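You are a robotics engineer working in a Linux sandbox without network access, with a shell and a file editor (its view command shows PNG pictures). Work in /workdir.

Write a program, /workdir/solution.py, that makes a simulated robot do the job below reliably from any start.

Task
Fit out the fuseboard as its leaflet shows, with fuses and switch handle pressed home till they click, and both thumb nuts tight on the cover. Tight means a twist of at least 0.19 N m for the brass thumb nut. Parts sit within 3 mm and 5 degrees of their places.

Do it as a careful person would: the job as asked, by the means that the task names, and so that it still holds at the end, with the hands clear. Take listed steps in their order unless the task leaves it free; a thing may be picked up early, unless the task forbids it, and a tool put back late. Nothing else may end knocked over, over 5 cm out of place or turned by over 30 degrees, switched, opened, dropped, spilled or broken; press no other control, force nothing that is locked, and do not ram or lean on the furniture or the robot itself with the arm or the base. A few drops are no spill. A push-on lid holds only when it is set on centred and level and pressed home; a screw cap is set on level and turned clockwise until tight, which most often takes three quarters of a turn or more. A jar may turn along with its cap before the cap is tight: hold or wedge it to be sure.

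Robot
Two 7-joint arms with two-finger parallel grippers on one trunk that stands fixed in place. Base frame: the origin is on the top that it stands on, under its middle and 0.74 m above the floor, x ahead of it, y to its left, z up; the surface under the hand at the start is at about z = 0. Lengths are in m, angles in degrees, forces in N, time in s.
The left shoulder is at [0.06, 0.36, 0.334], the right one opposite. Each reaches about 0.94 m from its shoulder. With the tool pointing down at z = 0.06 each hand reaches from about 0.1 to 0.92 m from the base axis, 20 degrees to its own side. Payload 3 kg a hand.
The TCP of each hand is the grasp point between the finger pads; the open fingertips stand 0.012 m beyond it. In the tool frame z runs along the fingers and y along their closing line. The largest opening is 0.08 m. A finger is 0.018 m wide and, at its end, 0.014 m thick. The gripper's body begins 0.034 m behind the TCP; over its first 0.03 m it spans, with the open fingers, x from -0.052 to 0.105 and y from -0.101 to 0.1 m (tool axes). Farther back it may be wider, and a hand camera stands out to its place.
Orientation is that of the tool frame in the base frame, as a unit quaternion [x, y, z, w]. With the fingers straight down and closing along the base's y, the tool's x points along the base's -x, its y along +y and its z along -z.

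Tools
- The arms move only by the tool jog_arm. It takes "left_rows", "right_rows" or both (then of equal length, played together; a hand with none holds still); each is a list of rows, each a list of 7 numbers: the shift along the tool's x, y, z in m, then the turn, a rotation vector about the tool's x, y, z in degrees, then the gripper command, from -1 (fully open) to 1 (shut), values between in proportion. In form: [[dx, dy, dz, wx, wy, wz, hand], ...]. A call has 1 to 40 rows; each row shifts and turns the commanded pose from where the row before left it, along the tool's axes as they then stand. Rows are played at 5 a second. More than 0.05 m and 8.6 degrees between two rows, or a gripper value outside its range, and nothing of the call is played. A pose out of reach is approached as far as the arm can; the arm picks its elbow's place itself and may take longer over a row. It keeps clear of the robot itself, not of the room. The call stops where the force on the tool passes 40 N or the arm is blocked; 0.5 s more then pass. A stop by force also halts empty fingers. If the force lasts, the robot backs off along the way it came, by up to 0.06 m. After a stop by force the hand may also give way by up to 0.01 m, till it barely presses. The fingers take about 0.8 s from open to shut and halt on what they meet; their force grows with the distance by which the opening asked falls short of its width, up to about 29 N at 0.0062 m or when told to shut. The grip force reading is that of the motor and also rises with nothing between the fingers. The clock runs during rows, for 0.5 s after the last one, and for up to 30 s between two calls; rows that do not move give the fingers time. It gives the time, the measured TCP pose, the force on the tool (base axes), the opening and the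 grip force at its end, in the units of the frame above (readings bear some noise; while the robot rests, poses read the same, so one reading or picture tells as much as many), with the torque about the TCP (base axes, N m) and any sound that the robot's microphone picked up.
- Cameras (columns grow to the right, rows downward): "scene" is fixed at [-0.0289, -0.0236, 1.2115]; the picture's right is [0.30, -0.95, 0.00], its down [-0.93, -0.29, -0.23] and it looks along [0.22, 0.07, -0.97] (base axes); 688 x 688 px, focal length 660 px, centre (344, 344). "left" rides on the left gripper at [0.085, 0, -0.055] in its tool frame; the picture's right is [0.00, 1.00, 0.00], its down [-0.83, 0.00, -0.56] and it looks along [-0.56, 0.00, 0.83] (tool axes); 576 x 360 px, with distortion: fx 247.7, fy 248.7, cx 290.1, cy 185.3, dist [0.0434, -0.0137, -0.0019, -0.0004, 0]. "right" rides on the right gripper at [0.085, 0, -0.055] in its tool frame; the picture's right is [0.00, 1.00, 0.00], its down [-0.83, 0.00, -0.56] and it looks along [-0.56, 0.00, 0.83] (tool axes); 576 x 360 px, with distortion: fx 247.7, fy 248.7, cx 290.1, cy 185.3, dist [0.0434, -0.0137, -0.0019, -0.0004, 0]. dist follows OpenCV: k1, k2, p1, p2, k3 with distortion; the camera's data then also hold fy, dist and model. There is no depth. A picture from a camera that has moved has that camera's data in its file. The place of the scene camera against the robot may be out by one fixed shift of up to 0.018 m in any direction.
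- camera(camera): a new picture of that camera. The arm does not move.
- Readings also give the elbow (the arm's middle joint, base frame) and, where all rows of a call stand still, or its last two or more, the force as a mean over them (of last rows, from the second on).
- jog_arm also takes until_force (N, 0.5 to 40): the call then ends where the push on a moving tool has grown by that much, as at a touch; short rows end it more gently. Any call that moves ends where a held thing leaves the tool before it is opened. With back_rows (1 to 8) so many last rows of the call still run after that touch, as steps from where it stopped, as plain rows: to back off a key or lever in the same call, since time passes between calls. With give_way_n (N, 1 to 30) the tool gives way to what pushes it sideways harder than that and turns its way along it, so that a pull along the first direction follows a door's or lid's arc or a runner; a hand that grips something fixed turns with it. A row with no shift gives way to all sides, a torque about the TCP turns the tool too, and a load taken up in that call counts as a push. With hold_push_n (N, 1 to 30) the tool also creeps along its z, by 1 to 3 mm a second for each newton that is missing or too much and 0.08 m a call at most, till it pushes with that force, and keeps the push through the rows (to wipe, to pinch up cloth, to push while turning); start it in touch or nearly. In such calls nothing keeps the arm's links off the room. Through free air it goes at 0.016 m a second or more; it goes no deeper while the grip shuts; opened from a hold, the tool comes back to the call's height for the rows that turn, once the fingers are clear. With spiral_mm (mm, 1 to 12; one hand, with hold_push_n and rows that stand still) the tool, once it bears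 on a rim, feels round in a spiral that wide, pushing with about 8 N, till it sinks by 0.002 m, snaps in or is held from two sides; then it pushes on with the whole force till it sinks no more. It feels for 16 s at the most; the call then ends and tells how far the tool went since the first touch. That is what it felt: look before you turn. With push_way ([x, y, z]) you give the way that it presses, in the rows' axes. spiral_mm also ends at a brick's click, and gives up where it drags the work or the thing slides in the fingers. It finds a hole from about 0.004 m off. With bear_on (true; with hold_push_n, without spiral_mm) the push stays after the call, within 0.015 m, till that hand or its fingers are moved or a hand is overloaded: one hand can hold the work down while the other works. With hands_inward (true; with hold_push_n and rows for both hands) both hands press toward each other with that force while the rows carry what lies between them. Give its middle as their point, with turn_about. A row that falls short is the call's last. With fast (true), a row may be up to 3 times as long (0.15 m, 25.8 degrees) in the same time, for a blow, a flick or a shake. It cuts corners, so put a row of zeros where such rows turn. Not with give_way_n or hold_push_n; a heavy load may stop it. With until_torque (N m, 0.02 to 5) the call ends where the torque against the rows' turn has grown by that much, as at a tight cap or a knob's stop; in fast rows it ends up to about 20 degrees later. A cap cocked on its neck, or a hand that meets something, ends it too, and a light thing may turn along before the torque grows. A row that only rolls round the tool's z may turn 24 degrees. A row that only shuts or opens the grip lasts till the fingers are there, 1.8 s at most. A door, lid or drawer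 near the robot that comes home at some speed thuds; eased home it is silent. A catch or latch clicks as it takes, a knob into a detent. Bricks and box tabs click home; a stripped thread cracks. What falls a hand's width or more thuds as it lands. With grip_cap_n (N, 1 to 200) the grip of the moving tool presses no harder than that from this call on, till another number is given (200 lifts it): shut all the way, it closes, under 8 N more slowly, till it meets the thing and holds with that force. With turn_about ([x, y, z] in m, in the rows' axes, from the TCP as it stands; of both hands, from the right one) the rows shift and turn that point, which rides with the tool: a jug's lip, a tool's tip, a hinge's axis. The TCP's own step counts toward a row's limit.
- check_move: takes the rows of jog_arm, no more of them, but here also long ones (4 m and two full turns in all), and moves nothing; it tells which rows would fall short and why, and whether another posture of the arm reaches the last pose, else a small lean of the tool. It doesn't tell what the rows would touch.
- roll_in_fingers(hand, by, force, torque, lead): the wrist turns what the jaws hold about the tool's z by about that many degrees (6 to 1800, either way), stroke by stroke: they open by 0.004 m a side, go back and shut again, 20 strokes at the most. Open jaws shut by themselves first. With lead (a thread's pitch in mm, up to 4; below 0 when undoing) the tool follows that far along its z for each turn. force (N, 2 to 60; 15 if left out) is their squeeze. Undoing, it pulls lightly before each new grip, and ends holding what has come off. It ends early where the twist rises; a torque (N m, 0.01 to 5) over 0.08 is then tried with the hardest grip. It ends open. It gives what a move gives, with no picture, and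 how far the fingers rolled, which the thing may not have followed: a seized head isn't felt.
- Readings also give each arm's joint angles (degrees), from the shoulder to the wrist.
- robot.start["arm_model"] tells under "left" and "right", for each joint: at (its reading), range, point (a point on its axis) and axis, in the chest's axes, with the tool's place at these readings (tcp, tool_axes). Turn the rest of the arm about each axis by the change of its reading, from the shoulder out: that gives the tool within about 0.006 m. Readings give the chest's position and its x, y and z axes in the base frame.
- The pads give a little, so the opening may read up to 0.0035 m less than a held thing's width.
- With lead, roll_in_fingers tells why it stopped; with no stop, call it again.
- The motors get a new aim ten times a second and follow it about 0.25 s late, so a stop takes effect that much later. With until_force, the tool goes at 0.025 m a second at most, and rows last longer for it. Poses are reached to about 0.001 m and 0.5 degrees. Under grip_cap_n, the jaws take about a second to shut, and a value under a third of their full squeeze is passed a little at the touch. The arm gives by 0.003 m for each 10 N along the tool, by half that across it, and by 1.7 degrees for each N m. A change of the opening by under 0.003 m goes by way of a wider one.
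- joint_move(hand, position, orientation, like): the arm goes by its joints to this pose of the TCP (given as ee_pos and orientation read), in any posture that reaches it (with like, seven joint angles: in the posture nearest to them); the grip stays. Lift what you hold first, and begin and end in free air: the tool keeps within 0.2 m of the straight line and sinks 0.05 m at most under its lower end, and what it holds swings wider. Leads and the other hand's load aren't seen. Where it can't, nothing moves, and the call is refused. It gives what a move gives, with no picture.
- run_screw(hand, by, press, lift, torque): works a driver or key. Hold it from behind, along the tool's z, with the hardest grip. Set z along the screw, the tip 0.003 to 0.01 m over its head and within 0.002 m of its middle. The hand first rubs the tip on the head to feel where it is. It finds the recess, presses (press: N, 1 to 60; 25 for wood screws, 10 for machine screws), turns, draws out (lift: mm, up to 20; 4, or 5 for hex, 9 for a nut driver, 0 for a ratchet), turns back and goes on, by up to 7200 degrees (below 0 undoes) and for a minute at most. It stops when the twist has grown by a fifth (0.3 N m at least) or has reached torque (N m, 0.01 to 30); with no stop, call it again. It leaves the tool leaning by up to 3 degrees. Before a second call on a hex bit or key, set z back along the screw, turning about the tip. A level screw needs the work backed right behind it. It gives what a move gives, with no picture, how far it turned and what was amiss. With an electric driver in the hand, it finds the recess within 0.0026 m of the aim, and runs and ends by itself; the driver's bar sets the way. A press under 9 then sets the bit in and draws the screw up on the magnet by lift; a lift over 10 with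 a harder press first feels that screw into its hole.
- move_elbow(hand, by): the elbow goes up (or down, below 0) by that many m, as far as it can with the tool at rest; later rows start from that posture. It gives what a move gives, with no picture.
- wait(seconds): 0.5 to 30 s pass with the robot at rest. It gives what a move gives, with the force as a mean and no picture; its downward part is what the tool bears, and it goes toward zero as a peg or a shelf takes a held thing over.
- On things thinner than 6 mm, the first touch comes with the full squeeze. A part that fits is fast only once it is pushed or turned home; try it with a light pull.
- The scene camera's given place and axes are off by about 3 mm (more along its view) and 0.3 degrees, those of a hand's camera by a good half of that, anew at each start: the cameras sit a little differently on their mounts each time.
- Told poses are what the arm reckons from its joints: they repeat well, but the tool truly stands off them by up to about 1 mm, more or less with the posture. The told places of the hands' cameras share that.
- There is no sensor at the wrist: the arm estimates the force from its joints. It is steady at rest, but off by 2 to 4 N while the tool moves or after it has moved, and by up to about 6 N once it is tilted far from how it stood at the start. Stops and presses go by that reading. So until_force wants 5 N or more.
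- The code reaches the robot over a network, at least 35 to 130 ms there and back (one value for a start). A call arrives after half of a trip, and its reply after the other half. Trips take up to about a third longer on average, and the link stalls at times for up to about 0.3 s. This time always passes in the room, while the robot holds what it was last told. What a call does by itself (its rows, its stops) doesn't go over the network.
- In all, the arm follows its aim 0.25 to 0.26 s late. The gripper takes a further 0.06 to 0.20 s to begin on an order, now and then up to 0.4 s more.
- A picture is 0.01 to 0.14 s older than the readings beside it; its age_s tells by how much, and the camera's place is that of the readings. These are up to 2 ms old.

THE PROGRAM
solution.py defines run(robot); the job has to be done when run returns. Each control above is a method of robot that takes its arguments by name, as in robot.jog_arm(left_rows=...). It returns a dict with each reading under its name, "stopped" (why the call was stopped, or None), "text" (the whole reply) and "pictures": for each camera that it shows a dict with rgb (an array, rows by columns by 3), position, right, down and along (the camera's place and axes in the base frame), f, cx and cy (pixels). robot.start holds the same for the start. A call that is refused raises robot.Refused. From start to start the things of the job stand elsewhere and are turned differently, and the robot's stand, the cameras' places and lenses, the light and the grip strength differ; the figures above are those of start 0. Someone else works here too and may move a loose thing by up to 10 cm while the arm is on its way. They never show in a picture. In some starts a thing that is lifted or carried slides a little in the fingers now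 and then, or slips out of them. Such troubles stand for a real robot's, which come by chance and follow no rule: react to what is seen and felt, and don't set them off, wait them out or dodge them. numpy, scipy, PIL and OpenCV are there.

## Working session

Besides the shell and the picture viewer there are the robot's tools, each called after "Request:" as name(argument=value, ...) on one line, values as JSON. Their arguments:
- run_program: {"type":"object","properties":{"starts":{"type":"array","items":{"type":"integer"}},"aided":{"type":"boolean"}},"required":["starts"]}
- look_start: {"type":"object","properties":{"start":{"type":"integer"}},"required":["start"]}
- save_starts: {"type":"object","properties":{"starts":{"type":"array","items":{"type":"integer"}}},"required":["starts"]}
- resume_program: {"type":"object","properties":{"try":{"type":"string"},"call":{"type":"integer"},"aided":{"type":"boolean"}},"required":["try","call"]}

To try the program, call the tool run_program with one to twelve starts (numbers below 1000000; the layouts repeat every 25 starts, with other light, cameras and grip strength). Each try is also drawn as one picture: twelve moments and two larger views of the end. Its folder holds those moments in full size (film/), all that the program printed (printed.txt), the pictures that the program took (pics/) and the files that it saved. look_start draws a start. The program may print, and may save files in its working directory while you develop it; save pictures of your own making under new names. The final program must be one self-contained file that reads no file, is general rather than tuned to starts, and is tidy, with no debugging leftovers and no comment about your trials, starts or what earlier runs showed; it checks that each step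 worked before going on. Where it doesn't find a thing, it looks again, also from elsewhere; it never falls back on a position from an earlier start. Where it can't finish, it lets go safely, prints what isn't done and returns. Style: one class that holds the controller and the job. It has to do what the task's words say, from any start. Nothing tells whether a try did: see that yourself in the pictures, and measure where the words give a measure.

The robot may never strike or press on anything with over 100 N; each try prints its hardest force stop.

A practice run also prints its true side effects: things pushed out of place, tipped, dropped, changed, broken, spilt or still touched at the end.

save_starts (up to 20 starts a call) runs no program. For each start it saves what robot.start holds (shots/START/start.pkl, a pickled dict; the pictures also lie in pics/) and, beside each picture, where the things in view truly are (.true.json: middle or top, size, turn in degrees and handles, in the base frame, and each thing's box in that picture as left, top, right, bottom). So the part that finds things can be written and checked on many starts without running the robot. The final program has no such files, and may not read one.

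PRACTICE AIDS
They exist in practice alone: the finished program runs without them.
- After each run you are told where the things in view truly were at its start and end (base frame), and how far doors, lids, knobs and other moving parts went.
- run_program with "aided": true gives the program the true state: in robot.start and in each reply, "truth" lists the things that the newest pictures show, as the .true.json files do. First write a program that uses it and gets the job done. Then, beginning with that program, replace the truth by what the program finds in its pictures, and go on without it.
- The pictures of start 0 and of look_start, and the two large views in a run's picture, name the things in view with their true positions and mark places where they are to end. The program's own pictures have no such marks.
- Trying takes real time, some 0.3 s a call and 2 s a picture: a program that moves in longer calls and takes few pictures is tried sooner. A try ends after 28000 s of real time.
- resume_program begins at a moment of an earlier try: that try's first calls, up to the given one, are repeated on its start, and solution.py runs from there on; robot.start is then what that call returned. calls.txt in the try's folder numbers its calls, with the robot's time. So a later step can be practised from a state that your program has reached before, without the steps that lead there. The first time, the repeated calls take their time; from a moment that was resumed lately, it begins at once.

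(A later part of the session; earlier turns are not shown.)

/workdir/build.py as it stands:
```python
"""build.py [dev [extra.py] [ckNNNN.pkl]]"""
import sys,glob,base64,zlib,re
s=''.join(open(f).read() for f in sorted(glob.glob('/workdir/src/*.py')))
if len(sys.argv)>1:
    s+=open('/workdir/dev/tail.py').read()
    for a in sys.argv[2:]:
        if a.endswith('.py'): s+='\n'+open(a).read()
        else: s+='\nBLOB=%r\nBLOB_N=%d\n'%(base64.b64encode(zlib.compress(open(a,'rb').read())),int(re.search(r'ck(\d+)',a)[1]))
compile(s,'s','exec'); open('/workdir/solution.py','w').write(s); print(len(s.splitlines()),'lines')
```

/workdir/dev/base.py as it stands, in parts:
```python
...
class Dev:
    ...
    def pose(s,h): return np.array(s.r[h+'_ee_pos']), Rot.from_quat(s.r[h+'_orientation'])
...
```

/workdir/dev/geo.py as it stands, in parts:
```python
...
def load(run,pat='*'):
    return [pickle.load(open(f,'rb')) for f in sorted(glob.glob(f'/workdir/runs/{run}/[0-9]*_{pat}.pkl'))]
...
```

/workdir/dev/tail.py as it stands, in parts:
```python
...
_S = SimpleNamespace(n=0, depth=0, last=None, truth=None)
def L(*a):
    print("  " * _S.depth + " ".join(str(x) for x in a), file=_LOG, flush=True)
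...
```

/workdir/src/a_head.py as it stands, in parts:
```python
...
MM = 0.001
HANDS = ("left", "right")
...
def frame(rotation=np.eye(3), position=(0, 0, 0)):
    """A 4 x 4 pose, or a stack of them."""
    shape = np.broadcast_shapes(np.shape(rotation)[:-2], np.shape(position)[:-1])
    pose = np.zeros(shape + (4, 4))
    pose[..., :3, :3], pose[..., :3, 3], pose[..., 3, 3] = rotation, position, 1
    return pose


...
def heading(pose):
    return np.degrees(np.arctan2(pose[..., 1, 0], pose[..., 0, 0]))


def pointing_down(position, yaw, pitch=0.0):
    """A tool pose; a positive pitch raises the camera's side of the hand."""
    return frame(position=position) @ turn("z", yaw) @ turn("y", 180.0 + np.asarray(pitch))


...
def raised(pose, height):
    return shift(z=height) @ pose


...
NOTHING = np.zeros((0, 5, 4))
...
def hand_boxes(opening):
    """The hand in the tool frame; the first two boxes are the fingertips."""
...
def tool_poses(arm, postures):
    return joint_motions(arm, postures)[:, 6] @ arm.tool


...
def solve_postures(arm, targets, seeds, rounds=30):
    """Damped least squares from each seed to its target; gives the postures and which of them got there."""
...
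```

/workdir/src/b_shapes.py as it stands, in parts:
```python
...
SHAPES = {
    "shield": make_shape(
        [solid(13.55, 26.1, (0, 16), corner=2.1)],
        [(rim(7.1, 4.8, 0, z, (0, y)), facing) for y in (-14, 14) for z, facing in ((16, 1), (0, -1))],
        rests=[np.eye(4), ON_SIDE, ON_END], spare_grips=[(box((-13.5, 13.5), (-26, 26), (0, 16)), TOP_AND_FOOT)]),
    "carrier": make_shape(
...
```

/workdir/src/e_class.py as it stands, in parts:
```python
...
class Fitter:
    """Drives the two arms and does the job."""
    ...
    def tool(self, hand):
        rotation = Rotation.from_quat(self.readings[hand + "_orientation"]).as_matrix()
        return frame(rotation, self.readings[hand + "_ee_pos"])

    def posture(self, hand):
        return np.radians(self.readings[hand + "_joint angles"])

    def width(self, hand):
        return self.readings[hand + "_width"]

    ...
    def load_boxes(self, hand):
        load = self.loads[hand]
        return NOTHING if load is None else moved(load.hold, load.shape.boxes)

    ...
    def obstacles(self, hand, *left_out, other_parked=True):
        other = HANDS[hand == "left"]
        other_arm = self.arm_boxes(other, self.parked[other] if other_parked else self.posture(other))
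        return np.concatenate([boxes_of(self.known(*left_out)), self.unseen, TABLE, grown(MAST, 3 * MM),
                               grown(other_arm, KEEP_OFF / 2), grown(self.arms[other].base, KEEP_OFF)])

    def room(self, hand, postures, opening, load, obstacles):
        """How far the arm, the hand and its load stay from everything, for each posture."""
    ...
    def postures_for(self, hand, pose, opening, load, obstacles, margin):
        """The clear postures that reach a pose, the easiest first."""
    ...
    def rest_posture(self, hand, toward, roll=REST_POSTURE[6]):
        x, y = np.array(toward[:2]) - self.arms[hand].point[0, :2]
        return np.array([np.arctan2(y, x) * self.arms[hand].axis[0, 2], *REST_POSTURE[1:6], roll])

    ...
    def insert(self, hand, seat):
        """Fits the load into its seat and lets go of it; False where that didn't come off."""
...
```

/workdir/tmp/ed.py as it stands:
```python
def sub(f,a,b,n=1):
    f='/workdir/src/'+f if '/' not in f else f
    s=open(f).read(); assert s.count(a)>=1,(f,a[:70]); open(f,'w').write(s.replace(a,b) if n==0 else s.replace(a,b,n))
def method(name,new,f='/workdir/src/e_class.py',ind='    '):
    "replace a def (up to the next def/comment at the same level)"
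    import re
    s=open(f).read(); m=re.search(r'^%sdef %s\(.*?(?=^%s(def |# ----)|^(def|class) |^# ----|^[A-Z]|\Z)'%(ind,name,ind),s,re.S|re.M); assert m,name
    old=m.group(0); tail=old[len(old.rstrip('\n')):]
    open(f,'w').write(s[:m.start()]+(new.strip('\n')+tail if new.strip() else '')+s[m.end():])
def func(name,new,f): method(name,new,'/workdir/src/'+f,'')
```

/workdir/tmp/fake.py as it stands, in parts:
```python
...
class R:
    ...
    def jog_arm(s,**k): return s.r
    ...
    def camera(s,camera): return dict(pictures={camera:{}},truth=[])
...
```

```bash
cd /workdir && for r in 024 025 026; do echo == $r; cut -c1-175 runs/${r}_start20/log.txt | grep -v "^/" ; done
```

```text
== 024
start (174.0, 0.116)
light (102.0, 0.115) 6.7 0.0245
light (30.0, 0.115) 7.2 0.0245
light (-41.0, 0.115) 4.6 0.0247
light (-57.0, 0.115) 4.6 0.0242
light (-60.0, 0.115) 5.0 0.0245
light (-63.0, 0.115) 6.0 0.0247
light (-63.0, 0.115) 4.7 0.0247
light (-64.0, 0.115) 3.8 0.0245
light (-64.0, 0.115) 4.9 0.025
zero -0.069 0.017 (-64.0, 0.115)
shut 24.1 (-64.0, 0.115)
step 3 (-64.0, 0.115) T 0.071 first 0.12 0.0242
step 6 (-64.0, 0.115) T -0.031 first 0.06 0.0242
step 9 (-64.0, 0.115) T -0.014 first 0.05 0.0242
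step 12 (-64.0, 0.115) T -0.033 first 0.05 0.024
step 15 (-64.0, 0.115) T -0.059 first -0.09 0.024
step 18 (-63.0, 0.115) T -0.072 first -0.01 0.0238
step 21 (-64.0, 0.115) T 0.054 first 0.01 0.0238
step 24 (-64.0, 0.115) T 0.054 first 0.03 0.0238
step 27 (-65.0, 0.115) T 0.054 first 0.09 0.0238
step 30 (-65.0, 0.115) T 0.137 first 0.09 0.024
step 33 (-65.0, 0.115) T 0.019 first 0.02 0.024
step 36 (-65.0, 0.115) T 0.074 first 0.11 0.0242
step 39 (-65.0, 0.115) T 0.041 first 0.03 0.0242
step 42 (-65.0, 0.115) T -0.023 first -0.08 0.0242
step 45 (-65.0, 0.115) T -0.041 first -0.03 0.024
step 48 (-65.0, 0.115) T -0.106 first -0.13 0.024
step 51 (-65.0, 0.115) T -0.076 first -0.02 0.0238
step 54 (-65.0, 0.115) T 0.081 first 0.13 0.0238
step 57 (-66.0, 0.115) T 0.133 first 0.13 0.0238
step 60 (-66.0, 0.115) T 0.107 first 0.05 0.024
step 63 (-66.0, 0.115) T 0.108 first 0.12 0.024
step 66 (-66.0, 0.115) T 0.096 first 0.10 0.0242
zero -0.024 0.022 (-66.0, 0.115)
fast (-69.0, 0.115)
open (-69.0, 0.115)
fast (-70.0, 0.115)
open (-70.0, 0.115)
fast (-71.0, 0.115)
open (-71.0, 0.115)
slow (-72.0, 0.115)
open (-72.0, 0.115)
slow (-73.0, 0.115)
open (-73.0, 0.115)
roll 0.15 the twist at the wrist rose to the torque asked for 1.0 (-73.0, 0.115)
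roll 0.19 the twist at the wrist rose to the torque asked for 1.0 (-73.0, 0.115)
roll 0.22 None 60.0 (-74.0, 0.115)
== 025
start (-18.0, 0.115)
normal (-67.0, 0.115)
normal (-70.0, 0.115)
pull ([0.2849, -0.1291, 0.1249], [0.56, 0.16, -2.1], 0.0, 0.0238, None, None)
pull ([0.2849, -0.1291, 0.1249], [0.88, -1.37, -7.95], -0.04, 0.0238, None, None)
pull ([0.2849, -0.1291, 0.1249], [0.64, -1.3, -11.6], -0.07, 0.0238, None, None)
pull ([0.2848, -0.1293, 0.1264], [0.57, -1.19, -13.64], -0.02, 0.0238, None, None)
(-70.0, 0.115)
refused 72 row 1 steps farther than a row can; nothing moved
refused 48 row 1 steps farther than a row can; nothing moved
fast 25 (-71.0, 0.115) ([0.2848, -0.1294, 0.1245], None, -0.29, 0.024, None, None)
fast 25 (-72.0, 0.115) ([0.2847, -0.1294, 0.1243], None, -0.13, 0.0242, None, None)
above ([0.2854, -0.1289, 0.1341], None, 0.09, 0.012, None, None)
top 15 (-72.0, 0.115) ([0.2844, -0.1297, 0.1341], None, -0.08, 0.012, 'stopped in row 11 (left hand): the force on the tool passed its limit at 40 N (the readings are from aft
top 30 (-72.0, 0.115) ([0.2841, -0.1308, 0.1341], None, 0.05, 0.012, 'stopped in row 8 (left hand): the force on the tool passed its limit at 40 N (the readings are from after
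([0.2839, -0.1303, 0.1458], None, -0.17, 0.012, None, None) (-72.0, 0.115)
== 026
start -71.0
grip 0.15 th 0.1 [None, None, None, None] -71.0
grip 0.15 th 0.15 [None, None, None, None] -71.0
grip 0.15 th 0.2 [None, None, None, None] -71.0
grip 0.15 th 0.25 [None, None, None, None] -71.0
grip 1 th 0.19 [1, 1, 3, 1] -71.0
grip 1 th 0.25 [None, None, 38, 35] -73.0
grip 1 th 0.3 [None, None, None, None] -74.0
grip 1 th 0.35 [None, None, None, None] -76.0
grip 1 th 0.4 [None, None, None, None] -77.0
grip 1 th 0.45 [None, None, None, None] -78.0
roll 0.19 the twist at the wrist rose to the torque asked for 2.0 2 12.7 -78.0 6 [0.2838, -0.129, 0.123]
roll 0.2 the twist at the wrist rose to the torque asked for 1.0 2 12.6 -78.0 1 [0.284, -0.129, 0.1226]
roll 0.21 None 40.0 1 5.5 -78.0 40 [0.2844, -0.1286, 0.1224]
roll 0.22 the twist at the wrist rose to the torque asked for 2.0 2 13.4 -78.0 15 [0.284, -0.1282, 0.1223]
roll 0.24 the twist at the wrist rose to the torque asked for 1.0 2 12.9 -78.0 10 [0.2841, -0.1283, 0.122]
roll 0.19 the twist at the wrist rose to the torque asked for 1.0 2 12.6 -78.0 2 [0.285, -0.1292, 0.1216]
roll 0.19 None 40.0 1 5.8 -78.0 40 [0.2849, -0.1294, 0.1216]
roll 0.19 the twist at the wrist rose to the torque asked for 17.0 2 13.5 -78.0 17 [0.2849, -0.1295, 0.1214]
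```

```bash
cd /workdir && export OMP_NUM_THREADS=1 OPENBLAS_NUM_THREADS=1 && grep -n "" runs/027_start42/log.txt | tail -22 | cut -c1-150 | head -14; tail -12 runs/027_start42/calls.txt | cut -c1-120; grep -n "joint l" runs/028_start71/log.txt | tail -5 | cut -c1-200
```

```text
1473:  #800 t1352 jog_a l 13  (312.1 32.4 124.6 y-162.1 l179.8) F [-1.5, 0.0, 0.3] Tz 0.15 w33.6 g0
1474:  > feels_tight left
1475:    #801 t1354 jog_a l 5  (312.0 31.9 124.6 y174.2 l179.8) F [-1.5, -0.9, 1.3] Tz 0.26 w23.7 g31
1476:  < feels_tight False  
1477:  #802 t1357 jog_a l 11  (312.0 31.7 124.3 y-18.2 l180.0) F [1.8, -3.8, 0.2] Tz 0.02 w23.7 g31
1478:  #803 t1360 jog_a l 13  (312.3 32.1 124.6 y-161.9 l179.9) F [0.2, -1.6, 0.1] Tz 0.0 w33.6 g0
1479:  > feels_tight left
1480:    #804 t1362 jog_a l 5  (312.4 31.9 124.6 y-170.4 l179.9) F [-4.0, 0.3, 1.4] Tz 0.0 w23.7 g31 STOP stopped in row 4 (left hand): the torque gre
1481:  < feels_tight True  
1482:  #805 t1365 jog_a l 12  (312.3 31.6 124.2 y-18.3 l179.9) F [-1.9, -2.4, -0.1] Tz -0.04 w23.7 g31
1483:  #806 t1368 jog_a l 13  (311.9 31.6 124.7 y-162.2 l179.8) F [0.5, -0.2, 0.5] Tz 0.09 w33.6 g0
1484:  > feels_tight left
1485:    #807 t1370 jog_a l 5  (312.3 32.0 124.4 y-171.5 l180.0) F [-0.2, -1.8, 2.3] Tz -0.01 w23.7 g30 STOP stopped in row 4 (left hand): the torque 
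1486:  < feels_tight True  
801 1353.9 s jog_arm
802 1356.7 s jog_arm
803 1360.1 s jog_arm
804 1361.9 s jog_arm
805 1364.9 s jog_arm
806 1368.3 s jog_arm
807 1370.0 s jog_arm
808 1373.0 s jog_arm
809 1375.4 s jog_arm
810 1376.8 s jog_arm
811 1378.7 s joint_move
812 1380.5 s joint_move
249:    #115 t210 joint l   (268.6 -201.0 184.9 y161.3 l169.9) F [-0.4, -2.4, 2.5] Tz 0.07 w63.8 g0 [68, 22, 0, 110, 9, 55, 43] off0
266:      #125 t222 joint l   (238.1 92.3 184.9 y65.0 l169.8) F [-0.6, -2.7, 0.7] Tz 0.15 w51.7 g20 [52, -22, 8, 165, -8, 43, -49] off1
301:    #139 t238 joint l   (310.9 -295.0 184.7 y107.6 l179.8) F [-1.5, -0.2, 2.4] Tz 0.16 w63.8 g0 [69, 36, 0, 89, 0, 56, -4] off2
316:      #149 t249 joint l   (284.7 -103.7 148.5 y91.4 l161.3) F [-0.2, -2.2, 0.7] Tz -0.04 w51.7 g20 [-2, 33, 63, 127, -18, 49, -16] off1
317:      #150 t252 joint l   (228.9 70.1 185.3 y65.5 l179.8) F [-1.0, -3.1, 2.1] Tz 0.08 w51.4 g20 [-73, 34, 125, 164, -40, 44, -26] off3
```

```bash
cd /workdir && cat > dev/x_tw.py <<'EOF'
def experiment(robot):
    hand = "left"; R = robot._r
    def jog(rows, **k): return R.jog_arm(**{hand + "_rows": rows}, **k)
    def yaw():
        t = R.camera(camera=hand)["truth"]; p = np.array(_S.last[hand + "_ee_pos"])
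        n = min([x for x in t if "nut" in x["name"]], key=lambda x: np.linalg.norm(p - x["centre"]))
        return n["yaw"]
    def row(d, g): return [0, 0, 0, 0, 0, d, g]
    OPEN = 0.15
    def hd(r): return heading(frame(Rotation.from_quat(r[hand + "_orientation"]).as_matrix()))
    h0 = hd(R.start)
    def turned(r): return (h0 - hd(r) + 20) % 360 - 20
    def to(r, goal, g=OPEN):
        d = goal - turned(r); n = int(abs(d) // 24) + 1
        return jog([row(0, g)] + [row(round(d / n, 1), g)] * n + [row(0, g)])
    def undo(r):
        r = to(r, 72); r = jog([row(0, 1)] * 2, grip_cap_n=200); f = r[hand + "_finger_force"]; r = to(r, 30, 1); r = to(r, 0); L("undone", yaw(), f); return r
    def ladder(r, ths):
        out = []
        for th in ths:
            r = jog([row(0, 1)] * 3, grip_cap_n=200)
            r = jog([row(1.5, 1)] * 40, until_torque=th); a = turned(r); s = bool(r["stopped"]); r = to(r, 0)
            out.append("%.2f:%s%.0f>%.0f" % (th, "" if s else "no", a, yaw()))
        L("ladder", *out); return r
    r = R.start; L("start", yaw())
    r = ladder(r, (0.15, 0.2, 0.25, 0.3, 0.35, 0.4))
    r = undo(r); r = ladder(r, (0.05, 0.1, 0.14, 0.17, 0.19, 0.21, 0.24, 0.27, 0.3, 0.33, 0.36))
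    for cap, strokes in ((23, 2), (23, 8), (18, 2), (18, 8), (12, 3)):
        r = undo(r); ys = []
        for s in range(strokes):
            r = jog([row(0, 1)] + [row(24, 1)] * 9 + [row(0, 1)] * 2, grip_cap_n=cap); f = r[hand + "_finger_force"]; r = to(r, 0); ys.append(yaw())
        L("cap", cap, "force", f, ys)
        r = ladder(r, (0.12, 0.15, 0.17, 0.19, 0.21, 0.24, 0.27, 0.3))
EOF
python build.py dev dev/x_tw.py
```

```text
1960 lines
```

Request:
resume_program(try="027_start42", call=806, aided=true)

```text
start 42: the program ran to its end; ended at 1836 s after 328 calls; force stops 6, the hardest at 40 N; side effects: none; picture: runs/029_start42/film.png
truly, at the start (base frame, m): spare fuseboard middle [0.323, 0.111, 0.06], turned -97.0 degrees; red fuse shield middle [0.478, -0.101, 0.008], turned 34.0 degrees; blue fuse shield middle [0.511, -0.006, 0.008], turned -27.0 degrees; white fuse shield middle [0.21, -0.252, 0.008], turned -21.0 degrees; green fuse shield middle [0.596, -0.136, 0.008], turned 180.0 degrees; white fuse shield middle [0.379, -0.192, 0.008], turned 24.0 degrees; yellow fuse shield middle [0.589, -0.222, 0.008], turned -92.0 degrees; clear fuse cover middle [0.477, 0.298, 0.033], turned -92.0 degrees; red fuse carrier middle [0.619, 0.415, 0.02], turned 124.0 degrees; blue fuse carrier middle [0.547, 0.24, 0.02], turned -179.0 degrees; white fuse carrier middle [0.356, 0.396, 0.011], turned -140.0 degrees; green fuse carrier middle [0.192, 0.481, 0.02], turned -63.0 degrees; white fuse carrier middle [0.417, 0.568, 0.02], turned 178.0 degrees; yellow fuse carrier middle [0.361, 0.476, 0.011], turned 103.0 degrees; main switch handle middle [0.495, 0.089, 0.012], turned 165.0 degrees; brass thumb nut middle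 [0.22, -0.138, 0.007], turned -112.0 degrees
truly, at the end (base frame, m): spare fuseboard middle [0.322, 0.115, 0.06], turned -98.0 degrees; red fuse shield middle [0.338, 0.224, 0.066], turned -98.0 degrees; blue fuse shield middle [0.334, 0.192, 0.066], turned -98.0 degrees; white fuse shield middle [0.319, 0.098, 0.066], turned 82.0 degrees; green fuse shield middle [0.324, 0.13, 0.066], turned -98.0 degrees; white fuse shield middle [0.329, 0.161, 0.066], turned 82.0 degrees; yellow fuse shield middle [0.316, 0.066, 0.066], turned -98.0 degrees; clear fuse cover middle [0.326, 0.145, 0.091], turned -98.0 degrees; red fuse carrier middle [0.338, 0.224, 0.083], turned 82.0 degrees; blue fuse carrier middle [0.334, 0.192, 0.083], turned -98.0 degrees; white fuse carrier middle [0.32, 0.098, 0.083], turned 82.0 degrees; green fuse carrier middle [0.324, 0.129, 0.083], turned -99.0 degrees; white fuse carrier middle [0.329, 0.161, 0.083], turned 81.0 degrees; yellow fuse carrier middle [0.315, 0.065, 0.083], turned -98.0 degrees; main switch handle middle [0.303, -0.013, 0.082], turned 81.0 degrees; brass thumb nut middle [0.311, 0.036, 0.115], turned 13.0 degrees
calls 0 clock 1368.3 cpu 4
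```

```bash
cd /workdir && cut -c1-200 runs/029_start42/log.txt | grep -v "^/"
```

```text
start -60.0
ladder 0.15:1>-60 0.20:8>-60 0.25:11>-60 0.30:10>-60 0.35:12>-60 0.40:11>-60
undone -60.0 40.9
ladder 0.05:0>-60 0.10:10>-60 0.14:7>-60 0.17:3>-60 0.19:13>-60 0.21:1>-60 0.24:1>-60 0.27:1>-60 0.30:5>-60 0.33:5>-60 0.36:11>-60
undone -60.0 41.3
cap 23 force 19.7 [-60.0, -60.0]
ladder 0.12:1>-60 0.15:0>-60 0.17:1>-60 0.19:2>-60 0.21:1>-60 0.24:2>-60 0.27:2>-60 0.30:2>-60
undone -60.0 41.2
cap 23 force 19.9 [-60.0, -60.0, -60.0, -60.0, -60.0, -60.0, -60.0, -60.0]
ladder 0.12:12>-60 0.15:-0>-60 0.17:0>-60 0.19:9>-60 0.21:11>-60 0.24:11>-60 0.27:1>-60 0.30:10>-60
undone -60.0 41.4
cap 18 force 16.8 [-60.0, -60.0]
ladder 0.12:1>-60 0.15:-0>-60 0.17:0>-60 0.19:1>-60 0.21:1>-60 0.24:1>-60 0.27:2>-60 0.30:2>-60
undone -60.0 41.3
cap 18 force 15.7 [-60.0, -61.0, -61.0, -61.0, -61.0, -61.0, -61.0, -61.0]
ladder 0.12:0>-61 0.15:9>-61 0.17:7>-61 0.19:5>-61 0.21:2>-61 0.24:5>-61 0.27:4>-61 0.30:7>-61
undone -61.0 40.8
cap 12 force 8.5 [-61.0, -61.0, -61.0]
ladder 0.12:1>-61 0.15:0>-61 0.17:3>-61 0.19:2>-61 0.21:2>-61 0.24:3>-61 0.27:4>-61 0.30:5>-61
```

```bash
cd /workdir && ls runs/029_start42 | head; grep -v "jog_arm$\|camera$" runs/029_start42/calls.txt | tail -12 | cut -c1-200; ls runs/029_start42/pics | tail -3; python - <<'EOF'
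import pickle,glob
for f in sorted(glob.glob('/workdir/runs/027_start42/p07*.pkl'))[-3:]:
    p=pickle.load(open(f,'rb')); print(f[-9:],p['cam'],[(t['centre'],t['yaw']) for t in p['truth'] if 'nut' in t['name']])
EOF
```

```text
calls.txt
film
film.png
log.txt
pics
printed.txt
solution.py
727 1218.8 s joint_move
729 1222.6 s joint_move
730 1225.5 s joint_move
731 1225.6 s check_move
740 1238.0 s joint_move
741 1238.1 s check_move
752 1252.5 s joint_move
753 1252.6 s check_move
762 1263.2 s joint_move
763 1263.3 s check_move
775 1276.0 s joint_move
776 1276.1 s check_move
995_left.png
998_left.json
998_left.png
p0766.pkl left [([0.341, 0.25, 0.115], -60.0)]
p0772.pkl left [([0.341, 0.25, 0.115], -60.0)]
p0778.pkl left [([0.341, 0.25, 0.115], -60.0)]
```

```bash
cd /workdir && grep -n -B1 -A1 "> feels_tight" runs/027_start42/log.txt | grep "#" | head -6 | cut -c1-140; sed -i 's|        return n\["yaw"\]|        assert np.linalg.norm(p - n["centre"]) < 0.03\n        return n["yaw"]|; s|a = turned(r); s = bool(r\["stopped"\]); r = to(r, 0)|a = turned(r); s = str(r["stopped"]); r = to(r, 0)|; s|"" if s else "no", a|"" if "torque grew" in s else "no" if s == "None" else "F", a|' dev/x_tw.py && python build.py dev dev/x_tw.py
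```

```text
1338-  #715 t1156 jog_a r 13  (341.8 248.8 124.3 y48.3 l179.7) F [-0.9, 3.3, -3.7] Tz 0.07 w33.6 g0
1340-    #716 t1158 jog_a r 5  (341.1 248.9 124.8 y24.0 l179.7) F [0.6, 2.2, -2.0] Tz 0.04 w23.7 g31
1343-  #718 t1165 jog_a r 13  (340.8 248.8 124.3 y48.0 l179.8) F [1.0, 2.4, -2.0] Tz 0.02 w34.0 g0
1345-    #719 t1167 jog_a r 5  (341.1 248.9 124.3 y31.7 l179.9) F [2.7, 3.8, -1.7] Tz -0.11 w23.7 g30 STOP stopped in row 5 (right hand): th
1348-  #721 t1174 jog_a r 13  (340.9 248.7 124.2 y48.3 l179.7) F [1.1, 1.3, -2.4] Tz -0.01 w34.2 g0
1350-    #722 t1176 jog_a r 5  (341.2 248.8 124.2 y31.1 l179.8) F [2.0, 1.1, -1.0] Tz -0.13 w23.7 g31 STOP stopped in row 5 (right hand): th
1961 lines
```

```bash
cd /workdir && sed -i 's|hand = "left"; R|hand = "right"; R|' dev/x_tw.py && python build.py dev dev/x_tw.py
```

```text
1961 lines
```

Request:
resume_program(try="027_start42", call=721, aided=true)

```text
start 42: the program ran to its end; ended at 1667 s after 328 calls; force stops 0; side effects: none; picture: runs/030_start42/film.png
truly, at the start (base frame, m): spare fuseboard middle [0.323, 0.111, 0.06], turned -97.0 degrees; red fuse shield middle [0.478, -0.101, 0.008], turned 34.0 degrees; blue fuse shield middle [0.511, -0.006, 0.008], turned -27.0 degrees; white fuse shield middle [0.21, -0.252, 0.008], turned -21.0 degrees; green fuse shield middle [0.596, -0.136, 0.008], turned 180.0 degrees; white fuse shield middle [0.379, -0.192, 0.008], turned 24.0 degrees; yellow fuse shield middle [0.589, -0.222, 0.008], turned -92.0 degrees; clear fuse cover middle [0.477, 0.298, 0.033], turned -92.0 degrees; red fuse carrier middle [0.619, 0.415, 0.02], turned 124.0 degrees; blue fuse carrier middle [0.547, 0.24, 0.02], turned -179.0 degrees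; white fuse carrier middle [0.356, 0.396, 0.011], turned -140.0 degrees; green fuse carrier middle [0.192, 0.481, 0.02], turned -63.0 degrees; white fuse carrier middle [0.417, 0.568, 0.02], turned 178.0 degrees; yellow fuse carrier middle [0.361, 0.476, 0.011], turned 103.0 degrees; main switch handle middle [0.495, 0.089, 0.012], turned 165.0 degrees; brass thumb nut middle [0.22, -0.138, 0.007], turned -112.0 degrees
truly, at the end (base frame, m): spare fuseboard middle [0.323, 0.11, 0.06], turned -98.0 degrees; red fuse shield middle [0.338, 0.219, 0.066], turned -98.0 degrees; blue fuse shield middle [0.334, 0.187, 0.066], turned -98.0 degrees; green fuse shield middle [0.326, 0.124, 0.066], turned -98.0 degrees; white fuse shield middle [0.33, 0.156, 0.066], turned 82.0 degrees; yellow fuse shield middle [0.317, 0.061, 0.066], turned -98.0 degrees; clear fuse cover middle [0.327, 0.14, 0.091], turned -98.0 degrees; red fuse carrier middle [0.339, 0.219, 0.083], turned 83.0 degrees; blue fuse carrier middle [0.334, 0.187, 0.083], turned -98.0 degrees; white fuse carrier middle [0.321, 0.092, 0.083], turned 82.0 degrees; green fuse carrier middle [0.325, 0.124, 0.083], turned -98.0 degrees; white fuse carrier middle [0.33, 0.155, 0.083], turned 81.0 degrees; yellow fuse carrier middle [0.316, 0.06, 0.083], turned -98.0 degrees; main switch handle middle [0.305, -0.019, 0.082], turned 82.0 degrees; brass thumb nut middle [0.343, 0.249, 0.115], turned -52.0 degrees; grooved fuse rest middle [0.295, 0.44, 0.01], turned -90.0 degrees
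calls 0 clock 1173.6 cpu 3
```

```bash
cd /workdir && cut -c1-200 runs/030_start42/log.txt | grep -v "^/"
```

```text
start -59.0
ladder 0.15:1>-59 0.20:0>-59 0.25:0>-59 0.30:22>-60 0.35:22>-61 0.40:23>-62
undone -42.0 40.9
ladder 0.05:0>-42 0.10:1>-43 0.14:1>-43 0.17:2>-44 0.19:3>-45 0.21:3>-45 0.24:3>-45 0.27:6>-47 0.30:7>-48 0.33:7>-48 0.36:9>-50
undone -10.0 40.7
cap 23 force 21.0 [-54.0, -56.0]
ladder 0.12:0>-56 0.15:0>-56 0.17:0>-56 0.19:2>-56 0.21:1>-56 0.24:17>-56 0.27:2>-56 0.30:15>-56
undone -14.0 40.9
cap 23 force 21.7 [-54.0, -55.0, -58.0, -59.0, -59.0, -59.0, -59.0, -59.0]
ladder 0.12:0>-60 0.15:1>-59 0.17:0>-60 0.19:1>-59 0.21:1>-59 0.24:0>-59 0.27:21>-60 0.30:22>-61
undone -43.0 41.1
cap 18 force 16.0 [-53.0, -53.0]
ladder 0.12:1>-52 0.15:-0>-51 0.17:0>-50 0.19:10>-51 0.21:8>-51 0.24:10>-51 0.27:14>-54 0.30:13>-54
undone -13.0 40.2
cap 18 force 16.2 [-50.0, -50.0, -52.0, -53.0, -53.0, -53.0, -54.0, -54.0]
ladder 0.12:1>-53 0.15:0>-52 0.17:1>-51 0.19:9>-51 0.21:10>-51 0.24:10>-51 0.27:12>-52 0.30:11>-52
undone -11.0 41.2
cap 12 force 8.6 [-50.0, -52.0, -53.0]
ladder 0.12:12>-53 0.15:2>-52 0.17:1>-52 0.19:11>-52 0.21:1>-50 0.24:10>-51 0.27:11>-51 0.30:12>-52
```

```bash
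cd /workdir && python - <<'EOF'
s=open('dev/x_tw.py').read()
s=s[:s.index('    def undo(r):')]+'''    def undo(r):
        for _ in range(4):
            y = yaw()
            if -15 < y < 100: break
            r = to(r, 72); r = jog([row(0, 1)] * 2, grip_cap_n=200); r = to(r, 72 - min(72, -8 - y + (y < -57) * 20), 1)
        return to(r, 0)
    r = R.start; L("start", yaw())
    for th in (0.06, 0.1, 0.14, 0.17, 0.19, 0.21, 0.24, 0.28, 0.32, 0.1, 0.19, 0.24):
        r = undo(r); y0 = yaw(); r = jog([row(0, OPEN)], grip_cap_n=200)
        n = int((y0 + 25) / 6)
        r = jog([row(0, 1)] + [row(6, 1)] * n + [row(1.5, 1)] * (39 - n), until_torque=th); a = turned(r); s = str(r["stopped"])[:60]; r = to(r, a)
        L("th", th, "from", y0, "tool %.1f" % a, "nut", yaw(), s[14:18], "torque" in str(s) or s)
    for cap, vary in ((23, 0), (23, 7), (23, 0), (23, 7), (20, 7)):
        r = undo(r); ys = []; fs = []
        for s in range(8):
            r = to(r, (s * vary) % 30)
            r = jog([row(0, 1)] + [row(24, 1)] * 8 + [row(0, 1)] * 2, grip_cap_n=cap); fs.append(r[hand + "_finger_force"]); r = to(r, 0); ys.append(int(yaw()))
        out = []
        for th in (0.17, 0.19, 0.21, 0.17, 0.19, 0.21):
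            r = jog([row(0, 1)] + [row(6, 1)] * 5, until_torque=th); out.append("%.2f:%s" % (th, round(turned(r)) if r["stopped"] else "no")); r = to(r, 0)
        L("cap", cap, "vary", vary, "force %.1f" % np.mean(fs), ys, *out, yaw())
'''
open('dev/x_tw.py','w').write(s)
EOF
python build.py dev dev/x_tw.py
```

```text
1964 lines
```

Request:
resume_program(try="027_start42", call=721, aided=true)

```text
start 42: the program ran to its end; ended at 1800 s after 384 calls; force stops 0; side effects: none; picture: runs/031_start42/film.png
truly, at the start (base frame, m): spare fuseboard middle [0.323, 0.111, 0.06], turned -97.0 degrees; red fuse shield middle [0.478, -0.101, 0.008], turned 34.0 degrees; blue fuse shield middle [0.511, -0.006, 0.008], turned -27.0 degrees; white fuse shield middle [0.21, -0.252, 0.008], turned -21.0 degrees; green fuse shield middle [0.596, -0.136, 0.008], turned 180.0 degrees; white fuse shield middle [0.379, -0.192, 0.008], turned 24.0 degrees; yellow fuse shield middle [0.589, -0.222, 0.008], turned -92.0 degrees; clear fuse cover middle [0.477, 0.298, 0.033], turned -92.0 degrees; red fuse carrier middle [0.619, 0.415, 0.02], turned 124.0 degrees; blue fuse carrier middle [0.547, 0.24, 0.02], turned -179.0 degrees; white fuse carrier middle [0.356, 0.396, 0.011], turned -140.0 degrees; green fuse carrier middle [0.192, 0.481, 0.02], turned -63.0 degrees; white fuse carrier middle [0.417, 0.568, 0.02], turned 178.0 degrees; yellow fuse carrier middle [0.361, 0.476, 0.011], turned 103.0 degrees; main switch handle middle [0.495, 0.089, 0.012], turned 165.0 degrees; brass thumb nut middle [0.22, -0.138, 0.007], turned -112.0 degrees
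truly, at the end (base frame, m): spare fuseboard middle [0.322, 0.112, 0.06], turned -98.0 degrees; red fuse shield middle [0.337, 0.22, 0.066], turned -98.0 degrees; blue fuse shield middle [0.332, 0.189, 0.066], turned -98.0 degrees; white fuse shield middle [0.32, 0.094, 0.066], turned 82.0 degrees; green fuse shield middle [0.324, 0.126, 0.066], turned -98.0 degrees; white fuse shield middle [0.328, 0.157, 0.066], turned 82.0 degrees; yellow fuse shield middle [0.315, 0.062, 0.066], turned -98.0 degrees; clear fuse cover middle [0.325, 0.142, 0.091], turned -98.0 degrees; red fuse carrier middle [0.337, 0.22, 0.083], turned 83.0 degrees; blue fuse carrier middle [0.333, 0.189, 0.083], turned -97.0 degrees; white fuse carrier middle [0.319, 0.094, 0.083], turned 82.0 degrees; green fuse carrier middle [0.324, 0.125, 0.083], turned -98.0 degrees; white fuse carrier middle [0.328, 0.157, 0.083], turned 81.0 degrees; yellow fuse carrier middle [0.315, 0.062, 0.083], turned -98.0 degrees; main switch handle middle [0.304, -0.017, 0.082], turned 82.0 degrees; brass thumb nut middle [0.341, 0.25, 0.115], turned -56.0 degrees
calls 0 clock 1173.6 cpu 3
```

```bash
cd /workdir && cut -c1-200 runs/031_start42/log.txt | grep -v "^/"
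```

```text
start -59.0
th 0.06 from 13.0 tool 23.4 nut -10.0  6 ( True
th 0.1 from -10.0 tool 12.8 nut -23.0  5 ( True
th 0.14 from -8.0 tool 22.3 nut -31.0  12  True
th 0.17 from -7.0 tool 37.1 nut -45.0  18  True
th 0.19 from -14.0 tool 20.9 nut -34.0  14  True
th 0.21 from -8.0 tool 33.9 nut -43.0  19  True
th 0.24 from -8.0 tool 39.5 nut -47.0  22  True
th 0.28 from -12.0 tool 42.8 nut -53.0  25  True
th 0.32 from -9.0 tool 40.3 nut -49.0  23  True
th 0.1 from -10.0 tool 23.0 nut -33.0  12  True
th 0.19 from -8.0 tool 29.6 nut -38.0  16  True
th 0.24 from -9.0 tool 36.7 nut -45.0  20  True
cap 23 vary 0 force 21.2 [-56, -58, -59, -61, -61, -61, -62, -62] 0.17:2 0.19:21 0.21:22 0.17:22 0.19:22 0.21:21 -62.0
cap 23 vary 7 force 20.8 [-53, -53, -54, -54, -55, -55, -56, -58] 0.17:16 0.19:3 0.21:18 0.17:19 0.19:19 0.21:17 -59.0
cap 23 vary 0 force 20.8 [-55, -56, -57, -59, -59, -60, -60, -60] 0.17:4 0.19:20 0.21:23 0.17:20 0.19:20 0.21:29 -61.0
cap 23 vary 7 force 21.7 [-53, -54, -54, -55, -57, -58, -58, -58] 0.17:17 0.19:18 0.21:19 0.17:22 0.19:19 0.21:19 -59.0
cap 20 vary 7 force 19.1 [-49, -51, -51, -52, -53, -55, -56, -56] 0.17:17 0.19:no 0.21:19 0.17:15 0.19:no 0.21:no -56.0
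```

```bash
cd /workdir && export OMP_NUM_THREADS=1 OPENBLAS_NUM_THREADS=1 && grep -n "^ *#51[5-9] \|^ *#52[01] " runs/028_start51/log.txt | cut -c1-120; cat > dev/x_tw2.py <<'EOF'
def experiment(robot):
    hand = "right"; R = robot._r
    def jog(rows, **k): return R.jog_arm(**{hand + "_rows": rows}, **k)
    def row(d, g): return [0, 0, 0, 0, 0, d, g]
    OPEN = 0.15
    def hd(r): return heading(frame(Rotation.from_quat(r[hand + "_orientation"]).as_matrix()))
    h0 = hd(R.start)
    def turned(r): return (h0 - hd(r) + 20) % 360 - 20
    def to(r, goal, g=OPEN):
        d = goal - turned(r); n = int(abs(d) // 24) + 1
        return jog([row(0, g)] + [row(round(d / n, 1), g)] * n + [row(0, g)] * 2)
    def probe(r, speed, th, rows):
        r = jog([row(0, 1)] + [row(speed, 1)] * rows, until_torque=th)
        return r, "%d/%.2f:%s" % (speed, th, round(turned(r)) if r["stopped"] else "no")
    r = R.start; out = []
    for speed, th in ((24, 0.21), (24, 0.15), (24, 0.1), (18, 0.15), (18, 0.1), (12, 0.15), (12, 0.1), (24, 0.21), (24, 0.21), (24, 0.21), (24, 0.21), (24, 0.21)):
        r, s = probe(r, speed, th, 216 // speed); out.append(s); r = to(r, 216, 1); r = to(r, 0)
    L("down", *out)
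    for speed in (6, 12, 18, 24):
        out = []
        for th in (0.17, 0.19, 0.21, 0.25, 0.3) * 2:
            r, s = probe(r, speed, th, 8); out.append(s); r = to(r, 0)
        L(*out)
EOF
python build.py dev dev/x_tw2.py
cat > tmp/t17.py <<'EOF'
import sys; sys.path.insert(0,'dev')
from lib import *
exec(open('src/e_class.py').read())
def load(run,n):
    d=f'runs/{run}'; ck=pickle.load(open(f'{d}/ck{n:04d}.pkl','rb')); f=Fitter.__new__(Fitter); f.__dict__.update(ck); f.memo={}
    for t in f.things: t.shape=SHAPES[t.kind]
    ps=[p for p in sorted(glob.glob(d+'/p*.pkl')) if int(p[-8:-4])<=n]; f.readings=dict(pickle.load(open(ps[-1],'rb'))['read']); return f
if __name__=='__main__':
    f=load('028_start71',161); f.readings['left_joint angles']=[-74,33,126,165,-40,44,-27]
    h='left'; arm=f.arms[h]; start=f.posture(h); goal=f.parked[h]; obs=f.obstacles(h,other_parked=False)
    print(np.degrees(arm.limits).T, np.degrees(goal))
    a,b=(f.rest_posture(h,tool_poses(arm,e[None])[0,:3,3],e[6]) for e in(start,goal)); print(np.degrees(a))
    for e in (a,goal):
        q=np.linspace(start,e,12); g=hand_boxes(.06); T=tool_poses(arm,q)
        print('tcp',(T[:,:3,3]*1e3).round().astype(int).tolist()); print((f.room(h,q,.06,NOTHING,obs)*1e3).round())
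EOF
python tmp/t17.py; grep -B3 -A3 "#149 " runs/028_start71/log.txt | cut -c1-200
```

```text
1055:  #516 t778 jog_a r 2  (285.0 139.9 154.2 y-60.0 l179.8) F [0.7, 0.5, 3.6] Tz -0.11 w33.8 g0
1056:  #517 camera right
1059:  #518 t780 jog_a r 4 uf9 (284.0 140.3 124.5 y-60.0 l179.9) F [-0.3, -0.3, 3.4] Tz -0.27 w33.8 g0
1060:  #519 t782 jog_a r 8  (283.9 139.8 124.4 y47.9 l179.7) F [0.1, 0.8, 1.7] Tz -0.24 w33.8 g0
1061:  #520 t786 jog_a r 12  (284.8 139.5 123.7 y-168.1 l179.7) F [3.1, -1.2, 1.4] Tz -0.19 w23.9 g23
1062:  #521 t789 jog_a r 13  (283.9 140.0 124.5 y48.2 l179.8) F [-0.4, 1.0, 0.9] Tz -0.16 w33.8 g0
1950 lines
[[-164.  -99. -164.    6. -164.  -33. -209.]
 [ 164.   99.  164.  174.  164.  179.  119.]] [-80.553 -25.      0.    140.      0.     65.    -45.   ]
[ 59.89 -25.     0.   140.     0.    65.   -27.  ]
tcp [[226, 75, 182], [214, 83, 147], [211, 95, 120], [217, 108, 103], [231, 116, 98], [250, 116, 106], [269, 107, 126], [285, 89, 159], [292, 66, 202], [291, 41, 252], [282, 19, 306], [267, 3, 361]]
[25. 25. 23.  4.  0. 11. 25. 25. 25. 25. 25. 25.]
tcp [[226, 75, 182], [272, 124, 147], [310, 186, 120], [340, 259, 103], [358, 340, 98], [363, 423, 106], [355, 505, 126], [333, 581, 159], [299, 649, 202], [252, 704, 252], [194, 744, 306], [128, 767, 361]]
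[25. 25. 18. 15. 23. 16. 25. 25. 25. 25. 25. 25.]
  < fetch True  
  > insert left (18.0 0.0 58.5 y0.0 l0.0)
    > way_to left arr(4, 4, 4) 0.021
      #149 t249 joint l   (284.7 -103.7 148.5 y91.4 l161.3) F [-0.2, -2.2, 0.7] Tz -0.04 w51.7 g20 [-2, 33, 63, 127, -18, 49, -16] off1
      #150 t252 joint l   (228.9 70.1 185.3 y65.5 l179.8) F [-1.0, -3.1, 2.1] Tz 0.08 w51.4 g20 [-73, 34, 125, 164, -40, 44, -26] off3
    < way_to <way (228.3 70.1 77.3 y65.2 l179.9)>  
    > measure_load left
```

```bash
cd /workdir && export OMP_NUM_THREADS=1 OPENBLAS_NUM_THREADS=1 && cp src/e_class.py tmp/e_old.py && cat > tmp/e4.py <<'EOF'
import sys; sys.path.insert(0,'tmp')
from ed import *
method('route','''
    def detours(self, hand, start, goal):
        """Lists of postures to pass through on the way from one posture to another, the most direct first."""
        arm, ends = self.arms[hand], np.array([start, goal])
        tools = tool_poses(arm, ends)
        a, b = (self.rest_posture(hand, tool[:3, 3], end[6]) for tool, end in zip(tools, ends))
        ahead = self.rest_posture(hand, (1, arm.point[0, 1]), ends[:, 6].mean())
        middles = [[], [ends.sum(0) / 3 + (a + b) / 6], [(a + b) / 2], [a], [b], [a, b], [ahead], [a, ahead, b]]
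        yield from middles
        for height in (0.12, 0.25):
            up, over = solve_postures(arm, raised(tools, height), ends)[0]
            for middle in middles:
                yield from ([up, *middle], [*middle, over], [up, *middle, over])
        for scatter in np.random.default_rng(0).normal(0, 0.5, (20, 7)):
            for end, rest in ((start, a), (goal, b)):
                aside = np.clip((end + rest) / 2 + scatter, *(arm.limits + [0.2, -0.2]).T)
                yield [aside, a, b] if end is start else [a, b, aside]

    def route(self, hand, goal):
        """Postures between which the arm can go straight, by its joints, to the goal; None if there are none."""
        start, legs = self.posture(hand), {}
        setting = self.width(hand), self.load_boxes(hand), self.obstacles(hand, other_parked=False)

        def is_clear(p, q, margin):
            if (*p, *q) not in legs:
                legs[*p, *q] = self.room(hand, np.linspace(p, q, 32), *setting)
            gaps = legs[*p, *q]
            first, last = gaps[0] if p is start else np.inf, gaps[-1] if q is goal else np.inf
            return gaps.min() > min(margin, first - 2 * MM, max(last - 2 * MM, 0))

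        for margin in (0.018, 0.008):
            for vias in self.detours(hand, start, goal):
                path = [start, *vias, goal]
                if all(is_clear(p, q, margin) for p, q in zip(path, path[1:])):
                    return path
        return None
''')
sub('e_class.py','''                legs[*p, *q] = self.room(hand, np.linspace(p, q, 32), *setting)
            gaps = legs[*p, *q]
''','''                legs[(*p, *q)] = self.room(hand, np.linspace(p, q, 32), *setting)
            gaps = legs[(*p, *q)]
''')
EOF
python tmp/e4.py && cat > tmp/t18.py <<'EOF'
import sys; sys.path.insert(0,'tmp')
from t17 import *
ns=dict(globals()); exec(open('tmp/e_old.py').read(),ns); old=ns['Fitter'].route
f=load('028_start71',161); f.readings['left_joint angles']=[-74,33,126,165,-40,44,-27]
t=time.time(); p=f.route('left',f.parked['left']); print(np.degrees(p).round(),time.time()-t)
rng=np.random.default_rng(1); res=[]; tt=0
for run,n in(('028_start71',161),('028_start51',509)):
  f=load(run,n)
  for h in HANDS: f.readings[h+'_joint angles']=np.degrees(f.parked[h])
  for k in range(130):
    h=HANDS[k%2]; pose=pointing_down((rng.uniform(.05,.6),rng.uniform(-.6,.6),.185),rng.uniform(0,360),rng.choice([0,0,10,-20,30,-40,50]))
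    ps=f.postures_for(h,pose,.05,NOTHING,f.obstacles(h),.012)
    for q in ps[:1]+[x for x in ps if abs(x[2])>1.4 or abs(x[4])>1.5][:1]:
        r=[]
        for a,b in((q,f.parked[h]),(f.parked[h],q)):
            f.readings[h+'_joint angles']=np.degrees(a); t=time.time(); p=f.route(h,b); tt=max(tt,time.time()-t); r+=[old(f,h,b) is None,p is None]
        f.readings[h+'_joint angles']=np.degrees(f.parked[h]); res.append(r)
        if r[1] or r[3]: print(h,(pose[:3,3]).round(2),np.degrees(q).round(),r)
print(len(res),'old back/new back/old to/new to fails',np.sum(res,0),'worst time',tt)
EOF
python tmp/t18.py; python build.py dev dev/x_tw2.py
```

```text
[[-74.  33. 126. 165. -40.  44. -27.]
 [-76.  49. 139. 157. -32.  69. -28.]
 [-81. -25.   0. 140.   0.  65. -45.]] 0.04104208946228027
198 old back/new back/old to/new to fails [1 0 1 0] worst time 0.14625048637390137
1972 lines
```

Request:
resume_program(try="028_start51", call=519, aided=false)

```text
start 51: the program ran to its end; ended at 1089 s after 116 calls; force stops 0; side effects: none; picture: runs/032_start51/film.png
truly, at the start (base frame, m): spare fuseboard middle [0.285, 0.0, 0.06], turned -90.0 degrees; red fuse shield middle [0.363, -0.428, 0.008], turned 132.0 degrees; white fuse shield middle [0.536, -0.351, 0.008], turned -178.0 degrees; green fuse shield middle [0.278, -0.329, 0.008], turned -156.0 degrees; white fuse shield middle [0.501, -0.084, 0.008], turned -58.0 degrees; yellow fuse shield middle [0.45, -0.157, 0.008], turned 155.0 degrees; clear fuse cover middle [0.449, 0.097, 0.033], turned -111.0 degrees; blue fuse carrier middle [0.483, 0.291, 0.02], turned -56.0 degrees; white fuse carrier middle [0.086, 0.119, 0.02], turned -91.0 degrees; green fuse carrier middle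 [0.427, 0.478, 0.02], turned 79.0 degrees; white fuse carrier middle [0.362, 0.38, 0.02], turned -159.0 degrees; main switch handle middle [0.485, -0.221, 0.012], turned -166.0 degrees; brass thumb nut middle [0.276, -0.425, 0.007], turned 99.0 degrees; brass thumb nut middle [0.217, -0.241, 0.007], turned 166.0 degrees; fuseboard leaflet middle [0.644, 0.0, 0.133], turned -90.0 degrees
truly, at the end (base frame, m): spare fuseboard middle [0.287, 0.002, 0.06], turned -91.0 degrees; red fuse shield middle [0.29, 0.111, 0.066], turned -91.0 degrees; blue fuse shield middle [0.29, 0.079, 0.066], turned 89.0 degrees; white fuse shield middle [0.288, 0.048, 0.066], turned -91.0 degrees; green fuse shield middle [0.319, -0.284, 0.008], turned -167.0 degrees; white fuse shield middle [0.288, -0.017, 0.066], turned 89.0 degrees; yellow fuse shield middle [0.287, -0.048, 0.066], turned 89.0 degrees; clear fuse cover middle [0.289, 0.032, 0.091], turned -91.0 degrees; red fuse carrier middle [0.29, 0.111, 0.083], turned -91.0 degrees; blue fuse carrier middle [0.289, 0.079, 0.083], turned -90.0 degrees; white fuse carrier middle [0.287, -0.016, 0.083], turned 88.0 degrees; green fuse carrier middle [0.288, 0.015, 0.08], turned 88.0 degrees; white fuse carrier middle [0.288, 0.048, 0.083], turned -92.0 degrees; yellow fuse carrier middle [0.286, -0.049, 0.083], turned 89.0 degrees; main switch handle middle [0.285, -0.128, 0.083], turned 89.0 degrees; brass thumb nut middle [0.276, -0.425, 0.007], turned 99.0 degrees
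calls 0 clock 772.7 cpu 1
```

```bash
cd /workdir && cut -c1-200 runs/032_start51/log.txt | grep -v "^/"; sed -n '515,522p' runs/028_start51/calls.txt
```

```text
down 24/0.21:no 24/0.15:no 24/0.10:no 18/0.15:no 18/0.10:no 12/0.15:no 12/0.10:no 24/0.21:no 24/0.21:no 24/0.21:no 24/0.21:no 24/0.21:no
6/0.17:no 6/0.19:28 6/0.21:no 6/0.25:no 6/0.30:no 6/0.17:no 6/0.19:no 6/0.21:32 6/0.25:no 6/0.30:no
12/0.17:no 12/0.19:no 12/0.21:38 12/0.25:no 12/0.30:no 12/0.17:92 12/0.19:2 12/0.21:no 12/0.25:no 12/0.30:no
18/0.17:no 18/0.19:no 18/0.21:no 18/0.25:no 18/0.30:no 18/0.17:no 18/0.19:no 18/0.21:no 18/0.25:no 18/0.30:no
24/0.17:no 24/0.19:no 24/0.21:no 24/0.25:no 24/0.30:no 24/0.17:no 24/0.19:no 24/0.21:no 24/0.25:no 24/0.30:no
515 777.5 s check_move
516 778.5 s jog_arm
517 778.5 s camera
518 780.4 s jog_arm
519 782.5 s jog_arm
520 786.0 s jog_arm
521 789.4 s jog_arm
522 792.7 s jog_arm
```

```bash
cd /workdir && python - <<'EOF'
s=open('dev/x_tw2.py').read()
s=s[:s.index('    r = R.start; out = []')]+'''    def zero(): return np.mean([R.wait(seconds=0.5)[hand + "_wrist_torque"][2] for _ in range(4)])
    r = R.start; out = []
    for k in range(12):
        r = to(r, 216, 1); w = r[hand + "_width"]; r = to(r, 0)
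    L("width", w)
    for k in range(3):
        r = to(r, 60); r = to(r, 0); a = zero(); r = to(r, 12); L("ccw %.3f cw %.3f" % (a, zero()))
    for pre in (0, 6, 12):
      for speed in (3, 6):
        out = []
        for th in (0.17, 0.19, 0.21, 0.25) * 3:
            r = to(r, 40); r = to(r, 0)
            if pre: r = to(r, pre)
            r, s = probe(r, speed, th, 36 // speed); out.append(s[2:])
        L("pre", pre, "speed", speed, *out)
'''
open('dev/x_tw2.py','w').write(s)
EOF
python build.py dev dev/x_tw2.py
```

```text
1978 lines
```

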